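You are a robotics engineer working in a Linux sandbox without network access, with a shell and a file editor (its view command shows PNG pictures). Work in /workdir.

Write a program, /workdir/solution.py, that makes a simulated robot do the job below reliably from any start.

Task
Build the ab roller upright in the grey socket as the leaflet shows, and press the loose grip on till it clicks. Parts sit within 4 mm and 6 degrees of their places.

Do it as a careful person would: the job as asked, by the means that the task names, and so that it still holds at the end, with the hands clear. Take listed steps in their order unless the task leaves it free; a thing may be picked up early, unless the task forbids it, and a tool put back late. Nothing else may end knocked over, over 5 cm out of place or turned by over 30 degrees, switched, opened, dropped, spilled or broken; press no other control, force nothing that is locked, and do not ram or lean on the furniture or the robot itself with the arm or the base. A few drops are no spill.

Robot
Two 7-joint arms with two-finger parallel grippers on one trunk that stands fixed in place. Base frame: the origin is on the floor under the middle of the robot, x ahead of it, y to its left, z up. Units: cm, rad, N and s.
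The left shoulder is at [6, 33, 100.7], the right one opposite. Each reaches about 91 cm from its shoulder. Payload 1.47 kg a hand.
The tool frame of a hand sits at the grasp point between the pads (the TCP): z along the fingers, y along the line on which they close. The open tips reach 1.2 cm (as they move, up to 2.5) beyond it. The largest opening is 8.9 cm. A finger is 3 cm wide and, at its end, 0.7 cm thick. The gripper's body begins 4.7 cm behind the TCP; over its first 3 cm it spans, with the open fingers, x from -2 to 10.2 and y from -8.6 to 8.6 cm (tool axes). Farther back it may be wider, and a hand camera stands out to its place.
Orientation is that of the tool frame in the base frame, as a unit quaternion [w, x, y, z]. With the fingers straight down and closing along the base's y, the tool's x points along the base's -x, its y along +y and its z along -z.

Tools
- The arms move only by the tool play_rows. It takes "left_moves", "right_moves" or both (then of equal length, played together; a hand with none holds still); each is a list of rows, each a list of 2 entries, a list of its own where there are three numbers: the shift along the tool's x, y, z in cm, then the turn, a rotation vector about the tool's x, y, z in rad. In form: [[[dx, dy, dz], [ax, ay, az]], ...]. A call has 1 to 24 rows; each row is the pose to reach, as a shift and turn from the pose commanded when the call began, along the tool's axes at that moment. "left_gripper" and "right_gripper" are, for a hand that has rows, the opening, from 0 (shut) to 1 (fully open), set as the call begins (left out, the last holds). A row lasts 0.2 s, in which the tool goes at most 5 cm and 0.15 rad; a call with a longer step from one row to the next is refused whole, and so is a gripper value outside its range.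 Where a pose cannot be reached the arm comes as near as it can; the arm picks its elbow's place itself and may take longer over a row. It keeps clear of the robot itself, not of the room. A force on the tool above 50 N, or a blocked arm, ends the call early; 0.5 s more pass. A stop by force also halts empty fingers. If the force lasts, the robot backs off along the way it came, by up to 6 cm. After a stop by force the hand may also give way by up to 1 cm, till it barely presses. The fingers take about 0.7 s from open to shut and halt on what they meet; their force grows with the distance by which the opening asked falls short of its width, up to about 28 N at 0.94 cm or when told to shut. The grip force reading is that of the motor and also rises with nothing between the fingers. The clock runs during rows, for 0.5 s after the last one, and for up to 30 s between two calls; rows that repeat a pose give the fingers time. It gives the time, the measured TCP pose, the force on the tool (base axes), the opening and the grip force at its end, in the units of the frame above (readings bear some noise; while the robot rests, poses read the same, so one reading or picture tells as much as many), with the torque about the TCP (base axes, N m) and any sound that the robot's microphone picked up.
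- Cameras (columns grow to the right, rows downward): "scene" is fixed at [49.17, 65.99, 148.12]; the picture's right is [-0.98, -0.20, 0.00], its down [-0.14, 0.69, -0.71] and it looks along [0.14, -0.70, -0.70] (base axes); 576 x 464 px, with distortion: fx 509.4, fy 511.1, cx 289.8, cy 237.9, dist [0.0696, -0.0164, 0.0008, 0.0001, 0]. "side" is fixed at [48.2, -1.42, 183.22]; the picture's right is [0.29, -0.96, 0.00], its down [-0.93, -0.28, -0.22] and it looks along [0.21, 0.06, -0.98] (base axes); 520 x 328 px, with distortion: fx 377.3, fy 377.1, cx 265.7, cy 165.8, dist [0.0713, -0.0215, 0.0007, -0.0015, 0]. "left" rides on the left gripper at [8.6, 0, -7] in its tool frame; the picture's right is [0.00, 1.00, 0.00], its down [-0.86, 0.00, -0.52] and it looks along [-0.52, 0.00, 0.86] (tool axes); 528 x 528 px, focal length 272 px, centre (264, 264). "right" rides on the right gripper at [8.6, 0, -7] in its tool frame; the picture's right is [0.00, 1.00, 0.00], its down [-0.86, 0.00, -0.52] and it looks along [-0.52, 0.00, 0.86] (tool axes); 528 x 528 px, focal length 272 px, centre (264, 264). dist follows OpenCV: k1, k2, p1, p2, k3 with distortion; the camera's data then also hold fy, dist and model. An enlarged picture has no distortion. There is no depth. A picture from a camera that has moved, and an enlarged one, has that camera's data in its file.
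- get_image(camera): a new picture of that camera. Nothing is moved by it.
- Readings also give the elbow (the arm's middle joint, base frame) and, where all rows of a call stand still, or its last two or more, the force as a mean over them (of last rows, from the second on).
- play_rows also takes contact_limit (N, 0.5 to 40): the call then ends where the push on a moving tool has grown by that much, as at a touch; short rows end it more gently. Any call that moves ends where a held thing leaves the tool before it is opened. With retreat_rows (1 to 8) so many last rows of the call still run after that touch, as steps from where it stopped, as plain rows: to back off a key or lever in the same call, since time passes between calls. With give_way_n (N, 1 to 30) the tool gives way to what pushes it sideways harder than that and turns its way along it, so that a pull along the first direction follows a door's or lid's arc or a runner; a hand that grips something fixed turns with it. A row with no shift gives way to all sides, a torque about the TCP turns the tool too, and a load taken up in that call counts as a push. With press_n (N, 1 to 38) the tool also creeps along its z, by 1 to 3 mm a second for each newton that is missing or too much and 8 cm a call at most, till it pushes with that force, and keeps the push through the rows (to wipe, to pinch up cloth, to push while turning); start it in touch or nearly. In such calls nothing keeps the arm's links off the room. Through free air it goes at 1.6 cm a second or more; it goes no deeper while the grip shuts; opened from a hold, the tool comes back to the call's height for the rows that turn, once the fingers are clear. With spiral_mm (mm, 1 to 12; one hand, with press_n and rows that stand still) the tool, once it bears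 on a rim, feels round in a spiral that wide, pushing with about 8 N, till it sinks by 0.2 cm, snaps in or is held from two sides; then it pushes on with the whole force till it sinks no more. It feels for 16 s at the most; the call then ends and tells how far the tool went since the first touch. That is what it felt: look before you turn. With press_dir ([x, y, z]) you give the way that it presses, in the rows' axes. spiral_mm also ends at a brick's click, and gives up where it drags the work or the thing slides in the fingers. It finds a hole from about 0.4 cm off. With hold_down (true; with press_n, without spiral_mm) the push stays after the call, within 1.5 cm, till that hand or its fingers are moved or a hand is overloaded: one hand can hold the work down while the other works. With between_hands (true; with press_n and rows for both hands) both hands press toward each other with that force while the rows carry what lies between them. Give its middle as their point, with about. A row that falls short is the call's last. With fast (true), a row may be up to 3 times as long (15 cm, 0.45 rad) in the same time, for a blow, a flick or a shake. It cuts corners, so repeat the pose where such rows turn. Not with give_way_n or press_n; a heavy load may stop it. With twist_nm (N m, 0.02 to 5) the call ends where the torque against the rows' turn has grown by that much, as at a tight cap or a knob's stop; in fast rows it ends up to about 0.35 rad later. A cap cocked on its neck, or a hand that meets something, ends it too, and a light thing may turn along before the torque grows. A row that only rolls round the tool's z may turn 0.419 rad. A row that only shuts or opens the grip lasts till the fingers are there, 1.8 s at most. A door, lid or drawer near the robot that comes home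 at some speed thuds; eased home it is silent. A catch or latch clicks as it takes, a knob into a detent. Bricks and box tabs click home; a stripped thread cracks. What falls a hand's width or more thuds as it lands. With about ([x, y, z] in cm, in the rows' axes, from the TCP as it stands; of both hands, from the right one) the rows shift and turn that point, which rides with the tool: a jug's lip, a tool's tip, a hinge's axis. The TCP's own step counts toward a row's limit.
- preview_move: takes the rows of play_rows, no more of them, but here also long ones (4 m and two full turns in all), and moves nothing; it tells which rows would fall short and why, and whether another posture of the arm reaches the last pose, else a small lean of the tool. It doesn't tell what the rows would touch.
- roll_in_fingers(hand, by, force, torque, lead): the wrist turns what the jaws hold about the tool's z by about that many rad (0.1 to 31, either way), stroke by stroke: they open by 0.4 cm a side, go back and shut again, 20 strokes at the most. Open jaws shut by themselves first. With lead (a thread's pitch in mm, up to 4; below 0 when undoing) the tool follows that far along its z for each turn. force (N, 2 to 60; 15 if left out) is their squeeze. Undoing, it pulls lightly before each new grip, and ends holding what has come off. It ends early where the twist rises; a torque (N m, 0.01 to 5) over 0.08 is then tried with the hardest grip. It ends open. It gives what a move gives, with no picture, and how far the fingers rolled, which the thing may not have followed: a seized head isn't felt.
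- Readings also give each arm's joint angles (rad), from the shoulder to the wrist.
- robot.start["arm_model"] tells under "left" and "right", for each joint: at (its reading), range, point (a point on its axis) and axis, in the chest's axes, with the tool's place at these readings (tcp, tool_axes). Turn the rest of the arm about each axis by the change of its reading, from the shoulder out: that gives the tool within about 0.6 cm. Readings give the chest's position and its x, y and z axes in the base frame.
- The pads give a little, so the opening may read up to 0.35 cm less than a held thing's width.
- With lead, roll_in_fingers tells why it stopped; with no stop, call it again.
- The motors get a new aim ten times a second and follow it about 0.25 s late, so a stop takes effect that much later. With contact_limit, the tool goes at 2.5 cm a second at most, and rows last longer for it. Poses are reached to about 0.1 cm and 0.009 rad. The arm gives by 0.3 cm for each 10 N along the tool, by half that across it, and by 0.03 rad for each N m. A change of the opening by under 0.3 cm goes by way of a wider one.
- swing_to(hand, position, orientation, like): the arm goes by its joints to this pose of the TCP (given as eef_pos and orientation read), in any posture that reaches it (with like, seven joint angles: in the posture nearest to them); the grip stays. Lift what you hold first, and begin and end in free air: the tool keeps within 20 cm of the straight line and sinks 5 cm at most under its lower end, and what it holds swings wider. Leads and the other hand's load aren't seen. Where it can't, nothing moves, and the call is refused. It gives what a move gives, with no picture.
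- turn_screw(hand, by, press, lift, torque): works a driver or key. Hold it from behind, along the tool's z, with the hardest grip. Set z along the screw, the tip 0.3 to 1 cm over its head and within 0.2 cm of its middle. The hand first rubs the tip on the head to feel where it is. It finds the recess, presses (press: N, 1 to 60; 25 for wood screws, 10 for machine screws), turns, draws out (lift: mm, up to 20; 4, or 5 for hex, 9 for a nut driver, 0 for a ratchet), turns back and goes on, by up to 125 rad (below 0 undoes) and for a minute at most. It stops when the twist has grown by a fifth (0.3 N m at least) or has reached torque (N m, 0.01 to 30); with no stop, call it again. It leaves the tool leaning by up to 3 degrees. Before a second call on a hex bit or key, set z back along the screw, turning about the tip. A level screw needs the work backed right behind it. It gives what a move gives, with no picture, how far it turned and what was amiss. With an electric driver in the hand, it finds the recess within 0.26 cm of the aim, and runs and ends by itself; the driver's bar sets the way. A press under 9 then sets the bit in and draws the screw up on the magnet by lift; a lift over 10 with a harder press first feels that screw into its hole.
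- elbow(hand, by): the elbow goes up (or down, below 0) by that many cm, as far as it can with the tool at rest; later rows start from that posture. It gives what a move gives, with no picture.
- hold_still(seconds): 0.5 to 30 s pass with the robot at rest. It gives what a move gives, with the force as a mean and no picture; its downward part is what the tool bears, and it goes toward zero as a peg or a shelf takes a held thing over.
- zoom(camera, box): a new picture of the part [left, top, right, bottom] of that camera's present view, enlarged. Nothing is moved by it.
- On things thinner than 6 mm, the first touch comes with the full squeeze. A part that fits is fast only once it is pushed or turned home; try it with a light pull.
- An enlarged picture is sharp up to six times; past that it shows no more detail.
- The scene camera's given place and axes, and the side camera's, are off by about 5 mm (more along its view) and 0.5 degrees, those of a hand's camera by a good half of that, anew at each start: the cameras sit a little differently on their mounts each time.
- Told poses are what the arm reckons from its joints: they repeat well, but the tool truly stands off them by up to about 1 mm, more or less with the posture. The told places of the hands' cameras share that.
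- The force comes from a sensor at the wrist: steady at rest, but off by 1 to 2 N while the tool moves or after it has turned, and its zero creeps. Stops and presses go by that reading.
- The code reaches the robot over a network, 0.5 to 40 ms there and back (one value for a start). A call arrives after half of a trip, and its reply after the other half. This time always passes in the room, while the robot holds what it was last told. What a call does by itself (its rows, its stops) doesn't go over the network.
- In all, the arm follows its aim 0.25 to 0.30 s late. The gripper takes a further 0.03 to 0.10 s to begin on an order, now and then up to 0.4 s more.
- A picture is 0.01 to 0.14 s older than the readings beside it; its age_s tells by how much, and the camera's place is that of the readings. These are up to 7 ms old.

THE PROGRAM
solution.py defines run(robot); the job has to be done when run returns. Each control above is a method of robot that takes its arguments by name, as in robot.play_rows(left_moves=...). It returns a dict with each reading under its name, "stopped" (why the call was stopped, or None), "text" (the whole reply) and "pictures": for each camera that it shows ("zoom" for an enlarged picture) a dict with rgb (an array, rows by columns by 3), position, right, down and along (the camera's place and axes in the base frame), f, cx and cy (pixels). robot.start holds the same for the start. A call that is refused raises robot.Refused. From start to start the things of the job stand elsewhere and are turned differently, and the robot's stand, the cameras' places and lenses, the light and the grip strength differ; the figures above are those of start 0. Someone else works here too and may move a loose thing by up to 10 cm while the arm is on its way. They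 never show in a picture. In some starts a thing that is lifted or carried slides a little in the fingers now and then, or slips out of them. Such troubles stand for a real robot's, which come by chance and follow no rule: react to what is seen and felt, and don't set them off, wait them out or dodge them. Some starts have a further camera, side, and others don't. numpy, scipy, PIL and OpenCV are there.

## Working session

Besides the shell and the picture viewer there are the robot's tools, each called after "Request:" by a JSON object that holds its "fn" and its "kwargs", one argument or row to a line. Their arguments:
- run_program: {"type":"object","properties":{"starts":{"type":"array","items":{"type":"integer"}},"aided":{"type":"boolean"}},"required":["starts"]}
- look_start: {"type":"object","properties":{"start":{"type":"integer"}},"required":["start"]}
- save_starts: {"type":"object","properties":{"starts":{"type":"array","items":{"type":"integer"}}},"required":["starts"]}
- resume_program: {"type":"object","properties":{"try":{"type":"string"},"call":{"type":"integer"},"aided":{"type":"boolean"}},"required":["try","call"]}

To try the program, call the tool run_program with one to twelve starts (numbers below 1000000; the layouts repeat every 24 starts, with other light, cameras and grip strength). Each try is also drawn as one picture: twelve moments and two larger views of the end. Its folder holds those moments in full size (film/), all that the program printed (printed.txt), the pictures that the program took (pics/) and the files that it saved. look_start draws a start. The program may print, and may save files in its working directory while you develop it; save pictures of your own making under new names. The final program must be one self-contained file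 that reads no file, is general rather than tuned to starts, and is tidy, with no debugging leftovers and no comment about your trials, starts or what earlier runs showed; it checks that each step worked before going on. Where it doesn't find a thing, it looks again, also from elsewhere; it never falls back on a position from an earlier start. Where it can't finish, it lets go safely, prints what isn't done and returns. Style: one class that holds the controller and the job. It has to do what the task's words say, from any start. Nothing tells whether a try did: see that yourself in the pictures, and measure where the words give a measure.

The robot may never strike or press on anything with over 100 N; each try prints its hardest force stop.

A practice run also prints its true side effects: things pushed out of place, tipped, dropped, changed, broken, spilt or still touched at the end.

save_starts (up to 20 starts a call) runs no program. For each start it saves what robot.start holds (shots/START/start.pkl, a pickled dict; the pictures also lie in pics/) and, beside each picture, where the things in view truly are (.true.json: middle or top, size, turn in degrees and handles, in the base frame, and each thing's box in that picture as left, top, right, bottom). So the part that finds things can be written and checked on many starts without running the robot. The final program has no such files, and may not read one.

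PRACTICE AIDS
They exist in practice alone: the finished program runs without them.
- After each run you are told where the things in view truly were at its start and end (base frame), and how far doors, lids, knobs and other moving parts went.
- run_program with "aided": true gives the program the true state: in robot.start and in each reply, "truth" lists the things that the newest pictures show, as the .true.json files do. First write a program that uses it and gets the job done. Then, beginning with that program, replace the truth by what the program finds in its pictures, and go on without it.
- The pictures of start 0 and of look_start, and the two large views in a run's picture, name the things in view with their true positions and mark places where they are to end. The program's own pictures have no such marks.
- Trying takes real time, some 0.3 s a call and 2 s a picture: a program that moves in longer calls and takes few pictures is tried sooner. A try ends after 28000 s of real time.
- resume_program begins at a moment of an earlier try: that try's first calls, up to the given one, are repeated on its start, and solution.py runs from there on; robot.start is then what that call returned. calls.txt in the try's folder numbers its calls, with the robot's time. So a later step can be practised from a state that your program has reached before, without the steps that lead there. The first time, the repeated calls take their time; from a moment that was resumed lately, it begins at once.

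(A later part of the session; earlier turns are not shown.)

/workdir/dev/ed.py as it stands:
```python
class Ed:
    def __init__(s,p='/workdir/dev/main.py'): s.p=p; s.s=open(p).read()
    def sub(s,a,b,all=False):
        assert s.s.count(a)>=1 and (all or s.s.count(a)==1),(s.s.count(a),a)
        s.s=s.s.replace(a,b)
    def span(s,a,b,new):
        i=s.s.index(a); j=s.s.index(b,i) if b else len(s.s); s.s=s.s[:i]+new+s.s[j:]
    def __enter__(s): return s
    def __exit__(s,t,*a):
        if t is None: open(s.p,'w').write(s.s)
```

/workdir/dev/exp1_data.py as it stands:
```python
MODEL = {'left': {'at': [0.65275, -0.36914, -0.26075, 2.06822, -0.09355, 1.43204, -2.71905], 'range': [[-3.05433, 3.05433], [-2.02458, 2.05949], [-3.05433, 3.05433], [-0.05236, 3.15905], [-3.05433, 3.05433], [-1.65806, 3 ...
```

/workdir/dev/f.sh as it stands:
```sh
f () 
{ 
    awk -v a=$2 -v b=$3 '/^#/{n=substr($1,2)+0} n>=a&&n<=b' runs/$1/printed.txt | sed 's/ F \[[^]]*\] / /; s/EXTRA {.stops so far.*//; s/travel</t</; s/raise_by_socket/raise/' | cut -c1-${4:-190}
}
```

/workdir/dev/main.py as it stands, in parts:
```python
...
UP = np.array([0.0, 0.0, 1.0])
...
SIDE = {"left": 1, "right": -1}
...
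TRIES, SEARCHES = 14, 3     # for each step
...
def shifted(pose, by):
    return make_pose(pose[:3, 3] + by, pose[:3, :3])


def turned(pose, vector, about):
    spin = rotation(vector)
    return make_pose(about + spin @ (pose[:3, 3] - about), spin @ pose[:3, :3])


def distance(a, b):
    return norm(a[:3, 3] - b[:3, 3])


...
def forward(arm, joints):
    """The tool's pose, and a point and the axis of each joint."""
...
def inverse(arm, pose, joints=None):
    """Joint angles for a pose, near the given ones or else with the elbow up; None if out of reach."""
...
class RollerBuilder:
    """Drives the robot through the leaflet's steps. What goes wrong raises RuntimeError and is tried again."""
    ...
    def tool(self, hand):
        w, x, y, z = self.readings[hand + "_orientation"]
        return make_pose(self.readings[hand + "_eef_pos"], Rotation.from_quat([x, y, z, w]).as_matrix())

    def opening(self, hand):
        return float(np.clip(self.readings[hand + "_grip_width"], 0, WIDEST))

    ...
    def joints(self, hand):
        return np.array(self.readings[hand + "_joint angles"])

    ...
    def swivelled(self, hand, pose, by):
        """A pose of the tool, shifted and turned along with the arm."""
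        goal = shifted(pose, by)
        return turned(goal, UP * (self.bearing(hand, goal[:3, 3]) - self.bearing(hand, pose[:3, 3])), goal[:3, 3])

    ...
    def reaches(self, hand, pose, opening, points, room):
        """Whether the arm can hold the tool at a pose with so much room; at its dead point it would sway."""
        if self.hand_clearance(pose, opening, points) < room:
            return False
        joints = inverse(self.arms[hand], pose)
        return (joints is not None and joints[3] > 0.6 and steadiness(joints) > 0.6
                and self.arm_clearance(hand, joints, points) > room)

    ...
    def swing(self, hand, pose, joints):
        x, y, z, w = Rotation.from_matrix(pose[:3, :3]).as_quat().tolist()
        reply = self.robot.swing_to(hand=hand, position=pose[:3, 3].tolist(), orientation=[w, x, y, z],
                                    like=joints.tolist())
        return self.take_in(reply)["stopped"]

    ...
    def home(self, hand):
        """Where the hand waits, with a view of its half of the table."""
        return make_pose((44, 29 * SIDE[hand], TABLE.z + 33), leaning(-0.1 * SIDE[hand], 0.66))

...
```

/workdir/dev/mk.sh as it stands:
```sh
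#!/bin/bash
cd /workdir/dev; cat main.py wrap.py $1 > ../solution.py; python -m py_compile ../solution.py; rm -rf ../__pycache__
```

Request:
{"fn": "run_program", "kwargs": {
  "starts": [72,75,76,77,78,79,80,81],
  "aided": true
}}

```text
start 72: the program ran to its end; ended at 413 s after 298 calls; force stops 0; side effects: none; picture: runs/030_start72/film.png
truly, at the start (base frame, cm): roller axle middle [55.4, 19.6, 77.5], turned 2.0 degrees; spacer ring middle [56.7, -18.0, 74.5], turned -51.0 degrees; roller wheel middle [73.7, 14.3, 75.5], turned -157.0 degrees; roller wheel middle [75.7, -24.6, 75.5], turned -41.0 degrees; spacer ring middle [54.3, -25.4, 74.5], turned -73.0 degrees; roller grip middle [54.2, -41.6, 79.2], turned -93.0 degrees; axle rest middle [55.4, 21.6, 75.7], turned -88.0 degrees
truly, at the end (base frame, cm): roller axle middle [71.0, -6.0, 88.5], turned -29.0 degrees; spacer ring middle [71.0, -5.9, 86.5], turned -44.0 degrees; roller wheel middle [71.0, -6.0, 91.5], turned -162.0 degrees; roller wheel middle [71.0, -6.0, 88.5], turned -19.0 degrees; spacer ring middle [71.0, -6.0, 93.5], turned -59.0 degrees; roller grip middle [71.0, -6.0, 99.3], turned -58.0 degrees; axle rest middle [55.3, 21.7, 75.7], turned -88.0 degrees
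                                                                                                                                                                                                                                                                                                                                                                                                                                                                                                                                                                                                                                                                                                                                                                                                                                                                                                                                                                                                                                                                                                                                                                                                                                                                                                                                                                                                                                                                                                                                                                                                                                                                                                                                                                                                                                                                                                                                                                                                                                                                                                                                                                                                                                                                                                                                                                                                                                                                                                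                                                                                                end

start 75: the program ran to its end; ended at 407 s after 298 calls; force stops 0; side effects: none; picture: runs/030_start75/film.png
truly, at the start (base frame, cm): roller axle middle [56.2, 15.1, 77.5], turned 6.0 degrees; spacer ring middle [53.8, -22.3, 74.5], turned -73.0 degrees; roller wheel middle [73.1, 20.7, 75.5], turned -127.0 degrees; roller wheel middle [73.7, -26.6, 75.5], turned -25.0 degrees; spacer ring middle [54.2, -30.0, 74.5], turned -34.0 degrees; roller grip middle [54.7, -42.6, 79.2], turned -63.0 degrees; axle rest middle [56.0, 17.1, 75.7], turned -84.0 degrees
truly, at the end (base frame, cm): roller axle middle [71.0, -6.0, 88.5], turned -26.0 degrees; spacer ring middle [71.0, -6.0, 86.5], turned -63.0 degrees; roller wheel middle [71.0, -6.0, 91.5], turned -163.0 degrees; roller wheel middle [71.0, -6.0, 88.5], turned -18.0 degrees; spacer ring middle [71.0, -6.0, 93.5], turned -16.0 degrees; roller grip middle [71.0, -6.0, 99.3], turned -28.0 degrees; axle rest middle [56.0, 17.1, 75.7], turned -84.0 degrees
                                                                                                                                                                                                                                                                                                                                                                                                                                                                                                                                                                                                                                                                                                                                                                                                                                                                                                                                                                                                                                                                                                                                                                                                                                                                             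                                                                                                                                                                                                                                                                                                                                                                                                                                                                                                                                                                                                                                                                                                                                                                                                                                                                                                                                                                                                                                                                                                                                                                                                                                                                                                                   end

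start 76: the program ran to its end; ended at 445 s after 320 calls; force stops 0; side effects: none; picture: runs/030_start76/film.png
truly, at the start (base frame, cm): roller axle middle [54.9, 13.3, 77.5], turned 8.0 degrees; spacer ring middle [54.2, -21.5, 74.5], turned -53.0 degrees; roller wheel middle [74.6, 17.1, 75.5], turned -114.0 degrees; roller wheel middle [75.9, -26.4, 75.5], turned -23.0 degrees; spacer ring middle [54.7, -30.8, 74.5], turned -42.0 degrees; roller grip middle [58.0, -37.9, 79.2], turned -84.0 degrees; axle rest middle [54.7, 15.3, 75.7], turned -82.0 degrees
truly, at the end (base frame, cm): roller axle middle [71.0, -6.0, 88.5], turned -27.0 degrees; spacer ring middle [71.0, -6.1, 86.5], turned -44.0 degrees; roller wheel middle [71.0, -6.0, 91.5], turned -90.0 degrees; roller wheel middle [71.1, -6.0, 88.5], turned -18.0 degrees; spacer ring middle [71.0, -6.0, 93.5], turned -23.0 degrees; roller grip middle [71.0, -6.0, 99.3], turned -57.0 degrees; axle rest middle [54.6, 15.3, 75.7], turned -82.0 degrees
                                                                                                                                                                                                                                                                                                                                                                                                                                                                                                                                                                                                                                                                                                                                                                                                                                                                                                                                                                                                                                                                                                                                                                                                                                                                                                                                                                                   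                                                                                                                                                                                                                                                                                                                                                                                                                                                                                                                                                                                                                                                                                                                                                                                                                                                                                                                                                                                                                                                                                                                                                                                                             end

start 77: the program ran to its end; ended at 407 s after 293 calls; force stops 0; side effects: none; picture: runs/030_start77/film.png
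truly, at the start (base frame, cm): roller axle middle [57.7, 9.9, 77.5], turned -4.0 degrees; spacer ring middle [54.4, -15.7, 74.5], turned -36.0 degrees; roller wheel middle [76.3, 25.3, 75.5], turned -142.0 degrees; roller wheel middle [77.3, -27.3, 75.5], turned -38.0 degrees; spacer ring middle [61.4, -23.0, 74.5], turned -56.0 degrees; roller grip middle [62.6, -45.7, 79.2], turned -90.0 degrees; axle rest middle [57.9, 12.0, 75.7], turned -94.0 degrees
truly, at the end (base frame, cm): roller axle middle [71.0, -6.0, 88.5], turned -26.0 degrees; spacer ring middle [71.1, -5.9, 86.5], turned -34.0 degrees; roller wheel middle [71.0, -6.0, 91.5], turned -162.0 degrees; roller wheel middle [71.1, -6.0, 88.5], turned -18.0 degrees; spacer ring middle [71.1, -6.0, 93.5], turned -43.0 degrees; roller grip middle [71.0, -6.0, 99.3], turned -53.0 degrees; axle rest middle [57.9, 12.0, 75.7], turned -94.0 degrees
                                                                                                                                                                                                                                                                                                                                                                                                                                                                                                                                                                                                                                                                                                                                                                                                                                                                                                                                                                                                                                                                                                                                                                                                                                                                                                                                                                                                                                                                                                                              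                                                                                                                                                                                                                                                                                                                                                                                                                                                                                                                                                                                                                                                                                                                                                                                                                                                                                                                                                                                                                                                                  end

start 78: the program ran to its end; ended at 433 s after 325 calls; force stops 0; side effects: none; picture: runs/030_start78/film.png
truly, at the start (base frame, cm): roller axle middle [56.7, 14.0, 77.5], turned -21.0 degrees; spacer ring middle [55.9, -23.6, 74.5], turned -92.0 degrees; roller wheel middle [76.9, 22.5, 75.5], turned -162.0 degrees; roller wheel middle [77.6, -33.9, 75.5], turned -20.0 degrees; spacer ring middle [61.1, -32.1, 74.5], turned -37.0 degrees; roller grip middle [52.9, -43.2, 79.2], turned -115.0 degrees; axle rest middle [57.5, 15.9, 75.7], turned -111.0 degrees
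truly, at the end (base frame, cm): roller axle middle [71.0, -6.0, 88.5], turned -27.0 degrees; spacer ring middle [71.0, -6.0, 86.5], turned -81.0 degrees; roller wheel middle [71.0, -6.0, 91.5], turned -163.0 degrees; roller wheel middle [71.0, -6.0, 88.5], turned -18.0 degrees; spacer ring middle [71.0, -6.1, 93.5], turned -17.0 degrees; roller grip middle [71.0, -6.0, 99.3], turned -79.0 degrees; axle rest middle [57.4, 15.9, 75.7], turned -111.0 degrees
                                                                                                                                                                                                                                                                                                                                                                                                                                                                                                                                                                                                                                                                                                                                                                                                                                                                                                                                                                                                                                                                                                                                                                                                                                                                                                                                                                                                                                                                                                                                                                                                                                                                                                                                                                                                                                                                                                                                                                                                                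                                                                                                                                                                                                                                                                                                                                                                                                                                                                                                                                                                                end

start 79: the program ran to its end; ended at 573 s after 417 calls; force stops 0; side effects: none; picture: runs/030_start79/film.png
truly, at the start (base frame, cm): roller axle middle [55.0, 20.2, 77.5], turned 9.0 degrees; spacer ring middle [58.3, -22.7, 74.5], turned -29.0 degrees; roller wheel middle [73.0, 18.7, 75.5], turned -163.0 degrees; roller wheel middle [76.6, -32.7, 75.5], turned -17.0 degrees; spacer ring middle [53.8, -32.8, 74.5], turned -51.0 degrees; roller grip middle [68.9, -46.5, 79.2], turned -88.0 degrees; axle rest middle [54.8, 22.2, 75.7], turned -81.0 degrees
truly, at the end (base frame, cm): roller axle middle [71.0, -6.0, 88.5], turned -26.0 degrees; spacer ring middle [71.0, -6.0, 93.5], turned -80.0 degrees; roller wheel middle [71.0, -6.0, 91.5], turned -161.0 degrees; roller wheel middle [71.0, -5.9, 88.5], turned -18.0 degrees; spacer ring middle [71.0, -6.0, 86.5], turned -24.0 degrees; roller grip middle [71.0, -6.0, 99.3], turned -54.0 degrees; axle rest middle [54.7, 22.2, 75.7], turned -81.0 degrees
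                                                                                                                                                                                                                                                                                                                                                                                                                                                                                                                                                                                                                                                                                                                                                                                                                                                                                                                                                                                                                                                                                                                                                                                                                                                                                                                                                                                                                                                                                                                                                                                                                                                                                                                                                                                                                                                                                                                                                                                                                                                                                                                                                                                                                                                                                                                                                                                                                                                                                                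                                                                                                end

start 80: the program ran to its end; ended at 406 s after 293 calls; force stops 0; side effects: none; picture: runs/030_start80/film.png
truly, at the start (base frame, cm): roller axle middle [55.9, 11.1, 77.5], turned 10.0 degrees; spacer ring middle [61.0, -21.8, 74.5], turned -24.0 degrees; roller wheel middle [74.8, 20.1, 75.5], turned -123.0 degrees; roller wheel middle [76.1, -27.1, 75.5], turned -28.0 degrees; spacer ring middle [59.6, -31.4, 74.5], turned -72.0 degrees; roller grip middle [53.8, -42.2, 79.2], turned -104.0 degrees; axle rest middle [55.6, 13.1, 75.7], turned -80.0 degrees
truly, at the end (base frame, cm): roller axle middle [71.0, -6.0, 88.5], turned -27.0 degrees; spacer ring middle [71.0, -6.0, 86.5], turned -13.0 degrees; roller wheel middle [71.0, -6.0, 91.5], turned -162.0 degrees; roller wheel middle [71.0, -6.0, 88.5], turned -17.0 degrees; spacer ring middle [71.0, -6.0, 93.5], turned -50.0 degrees; roller grip middle [71.0, -6.0, 99.3], turned -71.0 degrees; axle rest middle [55.5, 13.1, 75.7], turned -80.0 degrees
                                                                                                                                                                                                                                                                                                                                                                                                                                                                                                                                                                                                                                                                                                                                                                                                                                                                                                                                                                                                                                                                                                                                                                                                                                                                           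                                                                                                                                                                                                                                                                                                                                                                                                                                                                                                                                                                                                                                                                                                                                                                                                                                                                                                                                                                                                                                                                                                                                                                                                                                                                                                                     end

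start 81: the program ran to its end; ended at 412 s after 300 calls; force stops 0; side effects: none; picture: runs/030_start81/film.png
truly, at the start (base frame, cm): roller axle middle [54.8, 15.7, 77.5], turned 6.0 degrees; spacer ring middle [53.9, -12.4, 74.5], turned -62.0 degrees; roller wheel middle [76.0, 19.0, 75.5], turned -153.0 degrees; roller wheel middle [74.5, -23.7, 75.5], turned -64.0 degrees; spacer ring middle [52.5, -25.2, 74.5], turned -40.0 degrees; roller grip middle [63.9, -44.4, 79.2], turned -62.0 degrees; axle rest middle [54.6, 17.7, 75.7], turned -84.0 degrees
truly, at the end (base frame, cm): roller axle middle [71.0, -6.0, 88.5], turned -26.0 degrees; spacer ring middle [71.0, -6.0, 86.5], turned -62.0 degrees; roller wheel middle [71.0, -6.1, 91.5], turned -163.0 degrees; roller wheel middle [71.0, -6.0, 88.5], turned -89.0 degrees; spacer ring middle [71.0, -6.0, 93.5], turned -26.0 degrees; roller grip middle [71.0, -6.0, 99.3], turned -28.0 degrees; axle rest middle [54.6, 17.7, 75.7], turned -84.0 degrees
                                                                                                                                                                                                                                                                                                                                                                                                                                                                                                                                                                                                                                                                                                                                                                                                                                                                                                                                                                                                                                                                                                                                                                                                                                                                                                                                                                                  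                                                                                                                                                                                                                                                                                                                                                                                                                                                                                                                                                                                                                                                                                                                                                                                                                                                                                                                                                                                                                                                                                                                                                                                                              end
```

```bash
cd /workdir; python dev/sum.py 030
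```

```text
030_start72 | #75 axle thread STOP in row 11 (left) | Done
      max|j3,j5,j7| [0.3 0.5 1. ] unwinds 4 [('-1.0', '[-1]'), ('-0.5', '[-1, -1]')]
030_start75 | Done
      max|j3,j5,j7| [0.5 0.4 0.9] unwinds 2 [('-0.0', '[0]'), ('-0.5', '[0, -1]')]
030_start76 | #72 axle thread STOP in row 10 (left) | T:wheel is no longer where it was. | Done
      max|j3,j5,j7| [0.4 0.6 1.3] unwinds 2 [('-0.0', '[0]'), ('0.0', '[0, 0]')]
030_start77 | !! idle right moved 0.4 | Done
      max|j3,j5,j7| [0.3 0.4 0.9] unwinds 1 [('-0.0', '[0]'), ('-0.0', '[0, 0]')]
030_start78 | #79 axle thread STOP in row 12 (left) | T:wheel is not in the fingers. | Done
      max|j3,j5,j7| [0.3 0.5 1.3] unwinds 3 [('0.5', '[0]'), ('-0.0', '[0, -1]')]
030_start79 | #76 axle thread STOP in row 12 (left) | #117 ring SLIP at [72.13, -18.06, 106.99] | #139 ring take STOP in row 3 (right) | T:fingers met something above the ring. | !! makeshift right cost 4.3 lean 0.20 out [0. 0. 1.] at [ 72.2 -17.9  74.5] | #176 ring put_down STOP in row 23 (right) | #356 grip SLIP at [70.82, -22.93, 99.37] | !! idle right moved 0.4 | Done
      max|j3,j5,j7| [0.4 0.4 1.2] unwinds 1 [('-0.0', '[0]'), ('0.5', '[0, 0]')]
030_start80 | #69 axle thread STOP in row 11 (left) | Done
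      max|j3,j5,j7| [0.4 0.4 0.9] unwinds 3 [('0.5', '[1]'), ('0.5', '[1, 0]')]
030_start81 | Done
      max|j3,j5,j7| [0.3 0.5 0.9] unwinds 2 [('0.5', '[1]'), ('-1.0', '[0, -1]')]
```

```bash
cd /workdir; . dev/f.sh; grep -B5 -A3 "!! idle" runs/030_start77/printed.txt | cut -c1-170; grep -B6 -A2 "!! idle" runs/030_start79/printed.txt | cut -c1-170; awk '/^#/{n=substr($1,2)+0} n>=133&&n<=142' runs/030_start79/printed.txt | cut -c1-200
```

```text
#259 360.5 travel<aim_camera<watch l [43.88, 28.97, 117.63] F [-0.1, 0.3, 0.0] J [0.2, -0.8, -0.0, 2.4, -0.1, 0.9, 0.1] w 8.88 0.0 IN [-1.5  0.   1.4] tilt 0  
#260 362.3 swing<travel<aim_camera l [46.89, 23.17, 117.63] F [-0.1, -0.2, 0.1] J [0.2, -0.7, 0.0, 2.4, -0.0, 0.7, 0.1] w 8.88 0.1 IN [-1.5  0.   1.4] tilt 0  
#261 363.3 swing<travel<aim_camera l [49.94, 17.24, 117.55] F [-0.1, 0.0, -0.4] J [0.3, -0.6, 0.0, 2.4, -0.0, 0.5, 0.1] w 8.88 0.0 IN [-1.5 -0.   1.4] tilt 0  
#262 364.3 swing<travel<aim_camera l [52.95, 11.39, 117.61] F [0.0, 0.1, -0.4] J [0.4, -0.4, 0.0, 2.3, -0.1, 0.3, 0.2] w 8.88 0.1 IN [-1.5  0.   1.4] tilt 0  
#263 365.2 swing<travel<aim_camera l [56.06, 5.55, 117.69] F [-0.2, -0.6, -0.2] J [0.4, -0.3, 0.1, 2.3, -0.1, 0.1, 0.2] w 8.88 0.1 IN [-1.5 -0.   1.4] tilt 0  
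!! idle right moved 0.4
#264 367.1 swing<travel<aim_camera l [59.0, -0.36, 117.65] F [0.2, 0.2, -0.1] J [0.3, -0.1, 0.2, 2.1, -0.3, -0.1, 0.4] w 8.88 0.0 IN [-1.5  0.   1.4] tilt 0  
#265 368.3 swing<travel<aim_camera l [62.19, -6.18, 117.61] F [-0.3, 0.4, -0.6] J [0.7, 0.1, -0.1, 2.0, -0.2, -0.3, 0.2] w 8.88 0.1 IN [-1.5 -0.   1.4] tilt 0  
   fit see_held grip pic 266 [ 73.99 -22.67 110.64] z [-0.11  0.36 57.3 ] yaw 22 sup 1.00 err [-0.01 -0.07  0.14] tilt 0 yaw -67.0
#386 527.5 swing<travel<aim_camera l [53.08, 11.5, 117.41] F [-0.3, -0.5, 0.1] J [0.4, -0.4, 0.1, 2.4, -0.1, 0.3, 0.2] w 8.88 0.1 IN [-1.5 -0.   1.4] tilt 0  
#387 528.5 swing<travel<aim_camera l [56.09, 5.57, 117.41] F [-0.1, -0.6, 0.1] J [0.4, -0.3, 0.1, 2.3, -0.1, 0.1, 0.2] w 8.88 0.1 IN [-1.5  0.   1.4] tilt 0  
#388 529.5 swing<travel<aim_camera l [59.08, -0.18, 117.34] F [-0.7, 0.1, 0.6] J [0.4, -0.1, 0.1, 2.1, -0.4, -0.1, 0.4] w 8.88 0.1 IN [-1.5  0.   1.4] tilt 0  
#389 530.8 swing<travel<aim_camera l [62.06, -6.11, 117.43] F [-0.4, -0.4, 0.6] J [0.7, 0.1, -0.1, 2.0, -0.2, -0.3, 0.2] w 8.88 0.0 IN [-1.5  0.   1.4] tilt 0  
   fit see_held grip pic 390 [ 73.64 -22.75 110.37] z [-0.21  0.26 57.3 ] yaw -1 sup 1.00 err [-0.26 -0.05  0.07] tilt 0 yaw -68.0
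#391 533.0 swing<travel<aim_camera l [61.3, -0.44, 115.67] F [-0.6, -0.5, 0.4] J [0.8, 0.0, -0.2, 2.2, -0.0, -0.3, 0.0] w 8.88 0.0 IN [-1.5  0.1  1.4] tilt 0  
!! idle right moved 0.4
#392 534.1 swing<travel<aim_camera l [60.47, 5.34, 113.81] F [-0.2, 0.2, 0.1] J [0.8, -0.0, -0.3, 2.3, 0.1, -0.4, -0.1] w 8.88 0.0 IN [-1.5  0.1  1.4] tilt 0  
#393 535.3 swing<travel<aim_camera l [59.74, 11.05, 112.01] F [-0.6, -0.3, 0.4] J [0.4, -0.1, -0.0, 2.4, -0.0, -0.4, 0.0] w 8.88 0.0 IN [-1.5  0.   1.4] tilt 0  
#134 168.3 travel<aim_camera<measure r [63.35, -19.84, 81.02] F [0.1, 0.3, 0.1] J [0.2, 0.5, -0.0, 2.3, -0.0, -0.4, 0.0] w 8.88 0.1   
   fit fit_disc ring pic 135 [ 72.18 -17.86  74.5 ] z [-0.  -0.  57.3] yaw -0 sup 0.99 err [-0.12  0.04  0.  ] tilt 0 yaw -34.0
   measured ring [ 72.18 -17.86  74.5 ] z [-0.  -0.  57.3] yaw -0 sup 0.99 err [-0.12  0.04  0.  ] tilt 0 yaw -34.0
   plan right cost 0.0 lean 1.03 out [0. 0. 1.] at [ 72.2 -17.9  74.5]
#136 170.4 set_fingers<travel<take r [63.37, -19.84, 81.03] F [-0.1, 0.3, -0.1] J [0.2, 0.5, -0.0, 2.3, -0.0, -0.4, 0.0] w 5.21 0.1   
#137 171.8 travel<take r [71.22, -18.08, 79.04] F [-1.1, -0.1, 2.9] J [0.2, 0.8, -0.0, 2.0, 0.0, -0.8, 0.0] w 5.21 0.2   
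   fit take ring pic 138 [ 72.25 -17.87  74.5 ] z [-0.  -0.  57.3] yaw -0 sup 1.00 err [-0.05  0.03  0.  ] tilt 0 yaw -34.0
#139 173.1 take r [71.34, -18.02, 79.05] F [0.5, 0.4, 1.4] J [0.2, 0.8, -0.0, 2.0, 0.0, -0.8, 0.0] w 5.21 0.0  STOP in row 3 (right hand): touch; the  
#140 174.0 take r [71.22, -18.04, 81.31] F [-0.2, -0.2, -0.2] J [0.2, 0.8, -0.0, 2.1, -0.0, -0.7, 0.0] w 5.21 0.1   
Trouble: the fingers met something above the ring.
===== ring 1
#141 176.0 swing<travel<go_home r [66.72, -19.83, 85.53] F [0.2, 0.2, 0.0] J [0.2, 0.5, -0.0, 2.3, 0.0, -0.6, 0.0] w 5.21 0.0   
#142 177.1 swing<travel<go_home r [62.12, -21.73, 89.91] F [0.3, 0.2, -0.4] J [0.2, 0.3, -0.0, 2.5, 0.0, -0.5, 0.0] w 5.21 0.1   
```

```bash
cd /workdir; awk '/^#/{n=substr($1,2)+0} n>=115&&n<=165' runs/030_start79/printed.txt | grep -v "^#.*go_home" | cut -c1-230; ls runs/030_start79/pics | sed -n 18,36p | tr '\n' ' '; grep -c "" /dev/null; grep " take [lr].*STOP" runs/0{19,2[0-5],30}*/printed.txt | cut -c1-140
```

```text
#115 146.5 swing<travel<raise_by_socket r [70.27, -18.16, 94.58] F [0.1, -0.3, 0.1] J [0.2, 0.4, 0.0, 2.2, 0.0, -0.5, -0.0] w 3.73 21.7 IN [-1.3  0.1  2. ] tilt 0  
#116 147.7 swing<travel<raise_by_socket r [71.26, -18.17, 101.13] F [-0.3, 0.2, 0.0] J [0.3, 0.3, -0.0, 2.1, 0.1, -0.3, -0.1] w 3.53 1.1 IN [-21.6   0.   13.3] tilt 40  EXTRA {'heard': 'thud'}
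#117 148.8 swing<travel<raise_by_socket r [72.13, -18.06, 106.99] F [0.6, -0.4, 0.3] J [0.3, 0.2, -0.2, 2.0, -0.1, -0.2, 0.1] w 0.0 13.6 IN [-28.1  -0.1  16.4] tilt 0 STOP (right hand): the held thing left the tool; the commanded 
Trouble: the ring is not in the fingers.
===== ring 1
#118 150.8 set_fingers<let_go<free_hand r [72.1, -17.85, 106.8] F [-0.1, 0.1, -0.2] J [0.3, 0.2, -0.1, 2.0, -0.1, -0.2, 0.1] w 5.25 0.0 IN [-27.8   0.1  16.4] tilt 0  
#119 152.7 let_go<free_hand r [72.04, -17.8, 112.78] F [-0.1, 0.0, -0.1] J [0.3, 0.1, -0.1, 2.0, -0.1, 0.0, 0.1] w 5.25 0.1   
   survey ring [ 53.63 -32.68  74.5 ] 1.00; grip [ 68.71 -46.39  79.09] 1.00; wheel [ 76.2  -32.56  75.5 ] 0.98; ring [ 72.04 -17.81  74.5 ] 0.97; wheel [72.87 18.51 75.5 ] 0.96
#128 161.4 swing<travel<aim_camera r [48.49, -27.06, 102.73] F [0.4, 0.4, 0.2] J [0.1, -0.6, 0.0, 2.6, 0.0, 0.5, 0.0] w 8.88 0.0   
#129 162.4 swing<travel<aim_camera r [52.98, -25.06, 98.53] F [0.0, -0.3, 0.6] J [0.1, -0.3, 0.1, 2.5, 0.0, 0.4, 0.0] w 8.88 0.1   
#130 164.3 swing<travel<aim_camera r [57.45, -23.14, 94.43] F [0.2, 0.1, 0.0] J [0.1, -0.0, 0.1, 2.4, -0.0, 0.4, 0.0] w 8.88 0.1   
#131 165.3 swing<travel<aim_camera r [61.94, -21.11, 90.16] F [0.2, 0.3, 0.0] J [0.2, 0.2, 0.0, 2.2, -0.0, 0.4, 0.0] w 8.88 0.0   
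#132 166.3 swing<travel<aim_camera r [66.38, -19.2, 86.0] F [0.3, -0.3, -0.2] J [0.2, 0.4, 0.0, 1.9, -0.0, 0.4, 0.0] w 8.88 0.1   
#134 168.3 travel<aim_camera<measure r [63.35, -19.84, 81.02] F [0.1, 0.3, 0.1] J [0.2, 0.5, -0.0, 2.3, -0.0, -0.4, 0.0] w 8.88 0.1   
   fit fit_disc ring pic 135 [ 72.18 -17.86  74.5 ] z [-0.  -0.  57.3] yaw -0 sup 0.99 err [-0.12  0.04  0.  ] tilt 0 yaw -34.0
   measured ring [ 72.18 -17.86  74.5 ] z [-0.  -0.  57.3] yaw -0 sup 0.99 err [-0.12  0.04  0.  ] tilt 0 yaw -34.0
   plan right cost 0.0 lean 1.03 out [0. 0. 1.] at [ 72.2 -17.9  74.5]
#136 170.4 set_fingers<travel<take r [63.37, -19.84, 81.03] F [-0.1, 0.3, -0.1] J [0.2, 0.5, -0.0, 2.3, -0.0, -0.4, 0.0] w 5.21 0.1   
#137 171.8 travel<take r [71.22, -18.08, 79.04] F [-1.1, -0.1, 2.9] J [0.2, 0.8, -0.0, 2.0, 0.0, -0.8, 0.0] w 5.21 0.2   
   fit take ring pic 138 [ 72.25 -17.87  74.5 ] z [-0.  -0.  57.3] yaw -0 sup 1.00 err [-0.05  0.03  0.  ] tilt 0 yaw -34.0
#139 173.1 take r [71.34, -18.02, 79.05] F [0.5, 0.4, 1.4] J [0.2, 0.8, -0.0, 2.0, 0.0, -0.8, 0.0] w 5.21 0.0  STOP in row 3 (right hand): touch; the  
#140 174.0 take r [71.22, -18.04, 81.31] F [-0.2, -0.2, -0.2] J [0.2, 0.8, -0.0, 2.1, -0.0, -0.7, 0.0] w 5.21 0.1   
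Trouble: the fingers met something above the ring.
===== ring 1
   survey ring [ 53.64 -32.72  74.5 ] 1.00; grip [ 68.74 -46.42  79.09] 1.00; wheel [ 69.63 -27.96  75.5 ] 0.97; wheel [72.87 18.5  75.5 ] 0.96; ring [ 72.02 -17.83  74.5 ] 0.95
#150 185.4 swing<travel<aim_camera r [48.57, -26.97, 102.84] F [-0.5, 0.2, 0.3] J [0.1, -0.6, 0.0, 2.6, 0.0, 0.5, 0.0] w 8.88 0.1   
#151 187.3 swing<travel<aim_camera r [52.96, -25.05, 98.67] F [0.1, 0.3, 0.0] J [0.1, -0.3, 0.1, 2.5, -0.0, 0.4, 0.0] w 8.88 0.1   
#152 188.3 swing<travel<aim_camera r [57.51, -23.08, 94.41] F [0.2, 0.6, -0.4] J [0.1, -0.0, 0.1, 2.4, -0.0, 0.4, 0.0] w 8.88 0.1   
#153 189.3 swing<travel<aim_camera r [61.94, -21.16, 90.22] F [0.7, 0.0, 0.5] J [0.2, 0.2, 0.0, 2.2, -0.0, 0.4, 0.0] w 8.88 0.1   
#154 190.4 swing<travel<aim_camera r [66.44, -19.15, 86.06] F [0.3, 0.4, 0.2] J [0.2, 0.4, 0.0, 1.9, -0.0, 0.5, 0.0] w 8.88 0.0   
#156 192.2 travel<aim_camera<measure r [63.35, -19.85, 80.96] F [0.1, 0.3, 0.0] J [0.3, 0.5, -0.0, 2.3, -0.0, -0.4, 0.0] w 8.88 0.1   
   fit fit_disc ring pic 157 [ 72.17 -17.87  74.5 ] z [ 0.  -0.  57.3] yaw 0 sup 1.00 err [-0.13  0.03 -0.  ] tilt 0 yaw -34.0
   measured ring [ 72.17 -17.87  74.5 ] z [ 0.  -0.  57.3] yaw 0 sup 1.00 err [-0.13  0.03 -0.  ] tilt 0 yaw -34.0
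!! makeshift right cost 4.3 lean 0.20 out [0. 0. 1.] at [ 72.2 -17.9  74.5]
#158 195.0 set_fingers<travel<take r [63.35, -19.86, 80.95] F [0.2, 0.1, -0.1] J [0.3, 0.5, -0.0, 2.3, -0.0, -0.4, 0.0] w 5.21 0.0   
#159 196.3 swing<travel<take r [65.02, -19.54, 81.75] F [-0.2, -0.1, 0.5] J [-0.1, 0.5, 0.2, 2.2, -0.3, -0.2, -0.0] w 5.21 0.0   
#160 197.8 swing<travel<take r [66.77, -19.22, 82.51] F [0.0, 0.2, -0.1] J [-0.2, 0.5, 0.4, 2.1, 0.1, 0.1, -0.6] w 5.21 0.1   
#161 198.9 swing<travel<take r [68.61, -18.85, 83.39] F [0.0, 0.3, 0.2] J [0.1, 0.5, 0.1, 1.9, 0.3, 0.4, -1.0] w 5.21 0.2   
#162 200.0 swing<travel<take r [70.27, -18.6, 84.18] F [0.1, 0.3, 0.1] J [0.1, 0.6, 0.1, 1.6, 0.2, 0.7, -1.0] w 5.21 0.0   
#163 201.1 swing<travel<take r [72.03, -18.19, 84.94] F [-0.1, 0.6, 0.1] J [0.1, 0.8, 0.1, 1.3, 0.2, 1.0, -1.1] w 5.21 0.1   
#164 202.5 travel<take r [72.05, -18.17, 78.92] F [-0.1, 0.2, -0.1] J [0.1, 0.8, 0.1, 1.3, 0.2, 0.9, -1.2] w 5.21 0.0   
   fit take ring pic 165 [ 72.28 -17.9   74.5 ] z [ 0.  -0.  57.3] yaw 0 sup 1.00 err [-0.02 -0.   -0.  ] tilt 0 yaw -34.0
019_left.png 020_zoom.json 020_zoom.png 037_right.json 037_right.png 038_zoom.json 038_zoom.png 046_left.json 046_left.png 047_right.json 047_right.png 049_left.json 049_left.png 052_zoom.json 052_zoom.png 062_zoom.json 062_zoom.png 082_zoom.json 082_zoom.png 0
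runs/019_start44/printed.txt:#74 123.1 take l [53.02, 23.75, 78.61] F [0.0, 0.3, 1.8] J [0.4, 0.4, 0.0, 2.2, -1.0, 0.8, 0.1] w 4.96 0.1  STO
runs/019_start44/printed.txt:#88 144.5 take l [53.18, 23.76, 78.61] F [-0.4, -0.1, 1.0] J [0.4, 0.4, 0.0, 2.2, -1.0, 0.8, 0.1] w 4.96 0.2  S
runs/019_start48/printed.txt:#202 314.5 take l [74.38, 21.2, 82.1] F [-0.1, 0.7, -0.1] J [0.2, 0.7, -0.0, 1.8, -0.1, 0.2, 0.1] w 0.0 20.6 IN
runs/019_start48/printed.txt:#217 338.2 take l [74.5, 21.12, 82.2] F [0.1, -0.5, -0.4] J [0.2, 0.7, -0.1, 1.8, -0.0, 0.2, 0.1] w 0.0 20.6 IN
runs/020_start51/printed.txt:#204 324.2 take l [72.33, 13.62, 82.17] F [0.1, 0.0, 0.0] J [0.4, 0.7, -0.1, 1.7, -0.3, 0.2, 0.5] w 0.0 20.5 IN
runs/020_start52/printed.txt:#109 171.9 take r [65.82, -16.56, 77.36] F [-0.3, -1.3, 0.8] J [-0.4, 1.0, 0.3, 1.9, -1.3, -0.6, 0.3] w 4.6 0.0
runs/020_start52/printed.txt:#172 284.2 take r [66.83, -16.75, 80.5] F [0.1, -0.1, 0.0] J [-0.4, 0.9, 0.3, 1.9, -1.3, -0.6, 0.3] w 4.6 0.2  
runs/020_start54/printed.txt:#67 103.1 take r [54.9, -23.88, 81.62] F [0.0, 0.4, -0.3] J [0.2, 0.6, 0.0, 2.7, 0.0, -1.1, -0.0] w 0.0 17.5 IN
runs/020_start54/printed.txt:#142 216.0 take l [76.47, 29.68, 82.08] F [0.0, 0.3, 0.2] J [0.1, 0.7, -0.0, 1.7, -0.0, 0.2, 0.1] w 0.0 22.6 IN
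runs/021_start56/printed.txt:#392 661.9 take r [66.73, -17.86, 77.57] F [-0.1, 0.2, 0.4] J [0.3, 0.6, -0.1, 2.1, -0.4, -0.1, -2.2] w 6.0 0.0
runs/021_start58/printed.txt:#254 402.2 take r [82.33, -24.46, 82.55] F [-0.1, 0.1, 0.2] J [-0.1, 1.2, 0.2, 0.7, 0.3, 1.0, 0.4] w 0.0 22.2 I
runs/023_start66/printed.txt:#374 510.9 take r [65.4, -15.3, 78.9] F [-2.9, -0.4, 1.0] J [0.5, 0.6, -0.2, 2.2, 0.1, -0.4, -1.2] w 6.04 0.8  
runs/025_start73/printed.txt:#325 453.0 take r [62.7, -16.0, 77.57] F [-0.2, -0.1, 0.1] J [-0.1, 0.6, 0.3, 2.2, 0.1, -0.0, -2.1] w 5.99 0.0 
runs/025_start73/printed.txt:#352 486.6 take r [62.7, -15.73, 77.59] F [-0.1, 0.1, 0.4] J [0.1, 0.5, 0.3, 2.1, 0.5, -0.0, 0.7] w 5.99 0.0  S
runs/030_start79/printed.txt:#139 173.1 take r [71.34, -18.02, 79.05] F [0.5, 0.4, 1.4] J [0.2, 0.8, -0.0, 2.0, 0.0, -0.8, 0.0] w 5.21 0.0  
```

```bash
cd /workdir; cat > dev/exp1.py <<'E'

def run(robot):
    st = dict(robot.start, arm_model=MODEL, pictures={h: dict(rgb=np.zeros((528,528,3)), f=272, cx=264, cy=264) for h in SIDE})
    B = RollerBuilder(Bag(start=st, Refused=robot.Refused)); B.robot = robot
    arm = B.arms['right']
    safe = B.tool('right'); safe = B.swivelled('right', safe, np.array([2, -5, -7]))
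    for j2, j6 in ((0.12, -0.14), (0.15, -0.14), (0.15, -0.05), (0.19, -0.12), (0.23, -0.12), (-0.15, -0.14), (-0.15, 0.0), (-0.2, -0.1), (0, -0.5), (0, 0.2), (0.1, -0.4)):
      for skew in (0, 0.012):
        like = np.array([0.15, j2, 0, 2.17 - j2, 0, j6, 0])
        goal = forward(arm, like)[0]
        goal = turned(goal, UP * skew, goal[:3, 3])
        try: B.swing('right', goal, like)
        except robot.Refused as e: print(skew, j2, j6, 'refused'); continue
        out = []; J0 = B.joints('right').round(2).tolist()
        far = shifted(B.home('left'), (3, -6, 2))
        for i in range(16):
            p = far if i % 2 == 0 else B.home('left')
            B.swing('left', p, inverse(B.arms['left'], p))
            out.append(int(round(10 * distance(B.tool('right'), goal))))
            if out[-1] > 12: break
        print(skew, j2, j6, B.joints('right').round(2).tolist(), out, B.opening('right'))
        for i in range(2): B.swing('right', safe, inverse(arm, safe))
    print(' ' * 2500)
E
cat dev/main.py dev/exp1_data.py dev/exp1.py > solution.py
```

```text
(no output)
```

Request:
{"fn": "resume_program", "kwargs": {
  "try": "025_start77",
  "call": 262,
  "aided": true
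}}

```text
start 77: the program ran to its end; ended at 930 s after 418 calls; force stops 0; side effects: roller grip is still touched; picture: runs/031_start77/film.png
truly, at the start (base frame, cm): roller axle middle [57.7, 9.9, 77.5], turned -4.0 degrees; spacer ring middle [54.4, -15.7, 74.5], turned -36.0 degrees; roller wheel middle [76.3, 25.3, 75.5], turned -142.0 degrees; roller wheel middle [77.3, -27.3, 75.5], turned -38.0 degrees; spacer ring middle [61.4, -23.0, 74.5], turned -56.0 degrees; roller grip middle [62.6, -45.7, 79.2], turned -90.0 degrees; axle rest middle [57.9, 12.0, 75.7], turned -94.0 degrees
truly, at the end (base frame, cm): roller axle middle [71.0, -6.0, 88.5], turned -26.0 degrees; roller wheel middle [71.0, -6.0, 91.5], turned -162.0 degrees; roller wheel middle [71.0, -6.0, 88.5], turned -17.0 degrees; spacer ring middle [71.0, -6.0, 93.5], turned -44.0 degrees; roller grip middle [69.3, -33.9, 103.5], turned -77.0 degrees; axle rest middle [57.8, 12.0, 75.7], turned -94.0 degrees
```

```bash
cd /workdir; cut -c1-200 runs/031_start77/printed.txt | tr -d ','
```

```text
0 0.12 -0.14 [0.15 0.12 0.02 2.05 0.07 -0.14 -0.06] [0 2 3 2 1 4 1 2 3 1 2 3 2 1 3 4] 2.92
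0.012 0.12 -0.14 [0.02 0.12 0.12 2.05 -0.06 -0.13 0.04] [0 0 1 1 0 0 0 0 0 0 0 0 1 0 0 1] 2.92
0 0.15 -0.14 [0.13 0.15 0.02 2.02 0.03 -0.13 -0.03] [1 3 3 0 1 0 2 2 1 2 2 1 1 3 3 2] 2.92
0.012 0.15 -0.14 [0.03 0.15 0.12 2.02 -0.07 -0.14 0.04] [0 1 0 1 0 0 0 0 0 0 0 0 0 0 0 0] 2.92
0 0.15 -0.05 [0.14 0.15 0.0 2.02 -0.05 -0.05 0.04] [0 1 0 0 0 0 0 0 0 1 0 0 0 0 0 0] 2.92
0.012 0.15 -0.05 [0.04 0.15 0.11 2.02 -0.01 -0.05 -0.01] [0 0 0 0 0 0 0 0 0 0 0 0 0 0 0 0] 2.92
0 0.19 -0.12 [0.18 0.19 -0.03 1.98 -0.0 -0.12 0.0] [1 0 1 0 0 0 0 0 1 0 0 1 0 0 0 1] 2.92
0.012 0.19 -0.12 [0.06 0.19 0.08 1.98 -0.05 -0.12 0.03] [1 1 0 0 1 1 0 1 1 0 0 1 1 0 0 1] 2.92
0 0.23 -0.12 [0.14 0.23 0.01 1.94 0.01 -0.12 -0.01] [1 1 1 0 1 0 1 0 0 0 0 0 0 0 0 0] 2.92
0.012 0.23 -0.12 [0.07 0.23 0.08 1.94 0.01 -0.12 -0.04] [1 1 0 1 1 1 0 1 0 0 0 0 1 1 1 0] 2.92
0 -0.15 -0.14 [0.12 -0.15 0.02 2.32 -0.04 -0.13 0.04] [1 1 1 1 1 0 0 0 0 0 0 0 0 0 0 0] 2.92
0.012 -0.15 -0.14 [0.23 -0.15 -0.09 2.32 -0.06 -0.14 0.04] [0 0 1 0 0 0 0 1 0 0 0 1 0 0 0 0] 2.92
0 -0.15 0.0 [0.18 -0.15 -0.04 2.32 -0.07 -0.0 0.06] [0 0 0 0 0 0 0 1 0 0 0 0 0 1 0 0] 2.92
0.012 -0.15 0.0 [0.26 -0.15 -0.11 2.32 -0.01 -0.0 -0.0] [1 0 1 1 1 1 1 1 1 1 1 1 1 1 1 1] 2.92
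0 -0.2 -0.1 [0.14 -0.2 0.0 2.37 -0.01 -0.1 0.01] [1 1 1 1 1 1 1 1 1 1 1 1 1 1 1 1] 2.92
0.012 -0.2 -0.1 [0.22 -0.2 -0.07 2.37 0.01 -0.1 -0.02] [0 1 0 0 0 0 0 0 0 0 0 0 0 0 0 0] 2.92
0 0 -0.5 [0.14 0.0 0.01 2.17 -0.01 -0.5 0.01] [1 1 1 1 1 1 2 1 1 1 1 1 1 1 1 1] 2.92
0.012 0 -0.5 [0.11 0.0 0.02 2.17 -0.06 -0.5 0.05] [0 0 0 0 0 0 0 0 0 0 0 0 0 0 0 0] 2.92
0 0 0.2 [0.09 0.0 0.06 2.17 0.0 0.2 -0.0] [0 0 0 0 0 0 0 0 0 0 1 0 0 0 1 0] 2.92
0.012 0 0.2 [0.08 0.0 0.07 2.17 0.02 0.2 -0.03] [0 0 0 0 0 0 0 0 0 0 0 0 0 0 0 0] 2.92
0 0.1 -0.4 [0.09 0.1 0.06 2.08 -0.0 -0.4 -0.0] [2 1 2 2 2 2 2 2 2 2 3 2 2 2 2 2] 2.92
0.012 0.1 -0.4 [0.07 0.1 0.07 2.07 -0.06 -0.39 0.04] [1 0 0 1 0 0 0 0 0 0 0 0 0 0 0 0] 2.92
                                                                                                                                                                                                        
```

```bash
cd /workdir; export PYTHONPATH=dev:$PYTHONPATH; sed -i 's/steadiness(joints) > 0.6$/steadiness(joints) > 0.65/' dev/main.py; grep -n "steadiness" dev/main.py; awk 'length>116{print FILENAME": "FNR": "length}' dev/main.py; python -B - <<'E'
import ast,re
src=open('dev/main.py').read(); t=ast.parse(src)
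names=[n.name for n in ast.walk(t) if isinstance(n,ast.FunctionDef)]+[x.id for n in t.body if isinstance(n,ast.Assign) for x in ast.walk(n.targets[0]) if isinstance(x,ast.Name)]
print('once:',[n for n in names if len(re.findall(r'\b'+n+r'\b',src))<2])
for f in ast.walk(t):
    if isinstance(f,ast.FunctionDef):
        st={x.id for x in ast.walk(f) if isinstance(x,ast.Name) and isinstance(x.ctx,ast.Store)}|{a.arg for a in f.args.args}
        ld={x.id for x in ast.walk(f) if isinstance(x,ast.Name) and isinstance(x.ctx,ast.Load)}
        if st-ld-{'_','self'}: print(f.name,st-ld)
E
```

```text
186:def steadiness(joints):
194:    return np.ptp(postures[:, 2::2], axis=0).max() < 0.7 and min(map(steadiness, postures)) > 1
722:        return (joints is not None and joints[3] > 0.6 and steadiness(joints) > 0.65
dev/main.py: 1119: 119
dev/main.py: 1181: 119
once: ['__init__']
```

```bash
cd /workdir; export PYTHONPATH=dev:$PYTHONPATH; python -B - <<'E'
from ed import Ed
with Ed() as e:
    e.sub('''        return min(places, key=lambda place: self.skew(held.hand, place @ grasp) - place[:, 2] @ held.origin[:, 2] / 2)
''','''        lay = held.origin[:3, 2]
        return min(places, key=lambda place: self.skew(held.hand, place @ grasp) - place[:3, 2] @ lay / 2)
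''')
    e.sub('''        shift, turn = {"ring": ((0.7, 0.03, 0.7), 0.003),
                       "wheel": ((0.7, 0.2, 0.7), (0.1, 0.3, 0.1))}.get(held.kind, ((2, 0.03, 2), (0.005, 0.3, 0.005)))
''','''        shift, turn = PLAY[held.kind]
''')
    e.sub('''TRIES, SEARCHES = 14, 3     # for each step
''','''TRIES, SEARCHES = 14, 3     # for each step

# How far a part may have shifted and turned between the pads, along and about the tool's axes.
PLAY = {"axle": ((2, 0.03, 2), (0.005, 0.3, 0.005)), "grip": ((2, 0.03, 2), (0.005, 0.3, 0.005)),
        "ring": ((0.7, 0.03, 0.7), 0.003), "wheel": ((0.7, 0.2, 0.7), (0.1, 0.3, 0.1))}
''')
    e.sub('self.troubles = (RuntimeError, robot.Refused)','self.troubles = (RuntimeError, ValueError, cv2.error, robot.Refused)')
E
dev/mk.sh
```

```text
(no output)
```

Request:
{"fn": "run_program", "kwargs": {
  "starts": [82,83,84,85,86,87,88,89,90,91,92,93],
  "aided": true
}}

```text
start 82: the program ran to its end; ended at 435 s after 304 calls; force stops 0; side effects: none; picture: runs/032_start82/film.png
truly, at the start (base frame, cm): roller axle middle [56.0, 19.7, 77.5], turned -11.0 degrees; spacer ring middle [54.7, -20.4, 74.5], turned -57.0 degrees; roller wheel middle [76.0, 25.2, 75.5], turned -164.0 degrees; roller wheel middle [75.9, -29.8, 75.5], turned -28.0 degrees; spacer ring middle [54.3, -27.2, 74.5], turned -51.0 degrees; roller grip middle [62.3, -44.9, 79.2], turned -68.0 degrees; axle rest middle [56.5, 21.7, 75.7], turned -101.0 degrees
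truly, at the end (base frame, cm): roller axle middle [70.9, -6.0, 88.5], turned -26.0 degrees; spacer ring middle [71.0, -6.0, 86.5], turned -49.0 degrees; roller wheel middle [71.0, -6.0, 91.5], turned -161.0 degrees; roller wheel middle [71.0, -6.0, 88.5], turned -17.0 degrees; spacer ring middle [71.0, -6.0, 93.5], turned -35.0 degrees; roller grip middle [70.9, -6.0, 99.3], turned -34.0 degrees; axle rest middle [56.5, 21.7, 75.7], turned -101.0 degrees
                                                                                                                                                                                                                                                                                                                                                                                                                                                                                                                                                                                                                                                                                                                                                                                                                                                                                                                                                                                                                                                                                                                                                                                                                                                                                                                                                                                                                                                                                                                                                                                                                                                                                                                                                                                                                                                                                                                                                                                                                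                                                                                                                                                                                                                                                                                                                                                                                                                                                                                                                                                                                end

start 83: the program ran to its end; ended at 422 s after 304 calls; force stops 0; side effects: none; picture: runs/032_start83/film.png
truly, at the start (base frame, cm): roller axle middle [54.4, 22.3, 77.5], turned -7.0 degrees; spacer ring middle [58.4, -19.6, 74.5], turned -91.0 degrees; roller wheel middle [73.7, 17.6, 75.5], turned -162.0 degrees; roller wheel middle [72.5, -24.2, 75.5], turned -16.0 degrees; spacer ring middle [52.9, -30.5, 74.5], turned -39.0 degrees; roller grip middle [69.9, -39.3, 79.2], turned -108.0 degrees; axle rest middle [54.7, 24.3, 75.7], turned -97.0 degrees
truly, at the end (base frame, cm): roller axle middle [71.0, -6.0, 88.5], turned -27.0 degrees; spacer ring middle [71.0, -6.0, 86.5], turned -84.0 degrees; roller wheel middle [71.0, -6.0, 91.5], turned -162.0 degrees; roller wheel middle [71.0, -6.0, 88.5], turned -19.0 degrees; spacer ring middle [71.0, -6.0, 93.5], turned -20.0 degrees; roller grip middle [71.0, -6.0, 99.3], turned -81.0 degrees; axle rest middle [54.6, 24.3, 75.7], turned -96.0 degrees
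                                                                                                                                                                                                                                                                                                                                                                                                                                                                                                                                                                                                                                                                                                                                                                                                                                                                                                                                                                                                                                                                                                                                                                                                                                                                                                                                                                                                                                                                                                                                                                                                                                                                                                                                                                                                                                                                                                                                                                                                                                                                                                                                                                                                                                                                                                                                                                                                                                                                                                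                                                                                                end

start 84: the program ran to its end; ended at 414 s after 298 calls; force stops 0; side effects: none; picture: runs/032_start84/film.png
truly, at the start (base frame, cm): roller axle middle [57.5, 10.3, 77.5], turned -2.0 degrees; spacer ring middle [54.5, -18.7, 74.5], turned -90.0 degrees; roller wheel middle [74.4, 22.7, 75.5], turned -147.0 degrees; roller wheel middle [78.1, -31.1, 75.5], turned -30.0 degrees; spacer ring middle [58.5, -32.2, 74.5], turned -21.0 degrees; roller grip middle [58.3, -44.5, 79.2], turned -79.0 degrees; axle rest middle [57.6, 12.3, 75.7], turned -92.0 degrees
truly, at the end (base frame, cm): roller axle middle [71.1, -6.0, 88.5], turned -26.0 degrees; spacer ring middle [71.1, -6.0, 86.5], turned -85.0 degrees; roller wheel middle [71.1, -6.1, 91.5], turned -164.0 degrees; roller wheel middle [71.0, -6.0, 88.5], turned -17.0 degrees; spacer ring middle [71.0, -6.0, 93.5], turned 4.0 degrees; roller grip middle [71.1, -6.0, 99.3], turned -45.0 degrees; axle rest middle [57.4, 12.4, 75.7], turned -92.0 degrees
                                                                                                                                                                                                                                                                                                                                                                                                                                                                                                                                                                                                                                                                                                                                                                                                                                                                                                                                                                                                                                                                                                                                                                                                                                                                              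                                                                                                                                                                                                                                                                                                                                                                                                                                                                                                                                                                                                                                                                                                                                                                                                                                                                                                                                                                                                                                                                                                                                                                                                                                                                                                                  end

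start 85: the program ran to its end; ended at 420 s after 302 calls; force stops 0; side effects: none; picture: runs/032_start85/film.png
truly, at the start (base frame, cm): roller axle middle [57.0, 9.7, 77.5], turned -14.0 degrees; spacer ring middle [53.2, -20.4, 74.5], turned -69.0 degrees; roller wheel middle [76.2, 22.8, 75.5], turned -165.0 degrees; roller wheel middle [75.6, -24.2, 75.5], turned -47.0 degrees; spacer ring middle [58.5, -32.8, 74.5], turned -39.0 degrees; roller grip middle [70.4, -46.1, 79.2], turned -87.0 degrees; axle rest middle [57.6, 11.7, 75.7], turned -104.0 degrees
truly, at the end (base frame, cm): roller axle middle [71.0, -6.0, 88.5], turned -26.0 degrees; spacer ring middle [71.1, -6.0, 86.5], turned -61.0 degrees; roller wheel middle [71.0, -6.0, 91.5], turned -162.0 degrees; roller wheel middle [71.1, -6.0, 88.5], turned -18.0 degrees; spacer ring middle [71.1, -6.0, 93.5], turned -18.0 degrees; roller grip middle [71.0, -6.0, 99.3], turned -53.0 degrees; axle rest middle [57.5, 11.7, 75.7], turned -104.0 degrees
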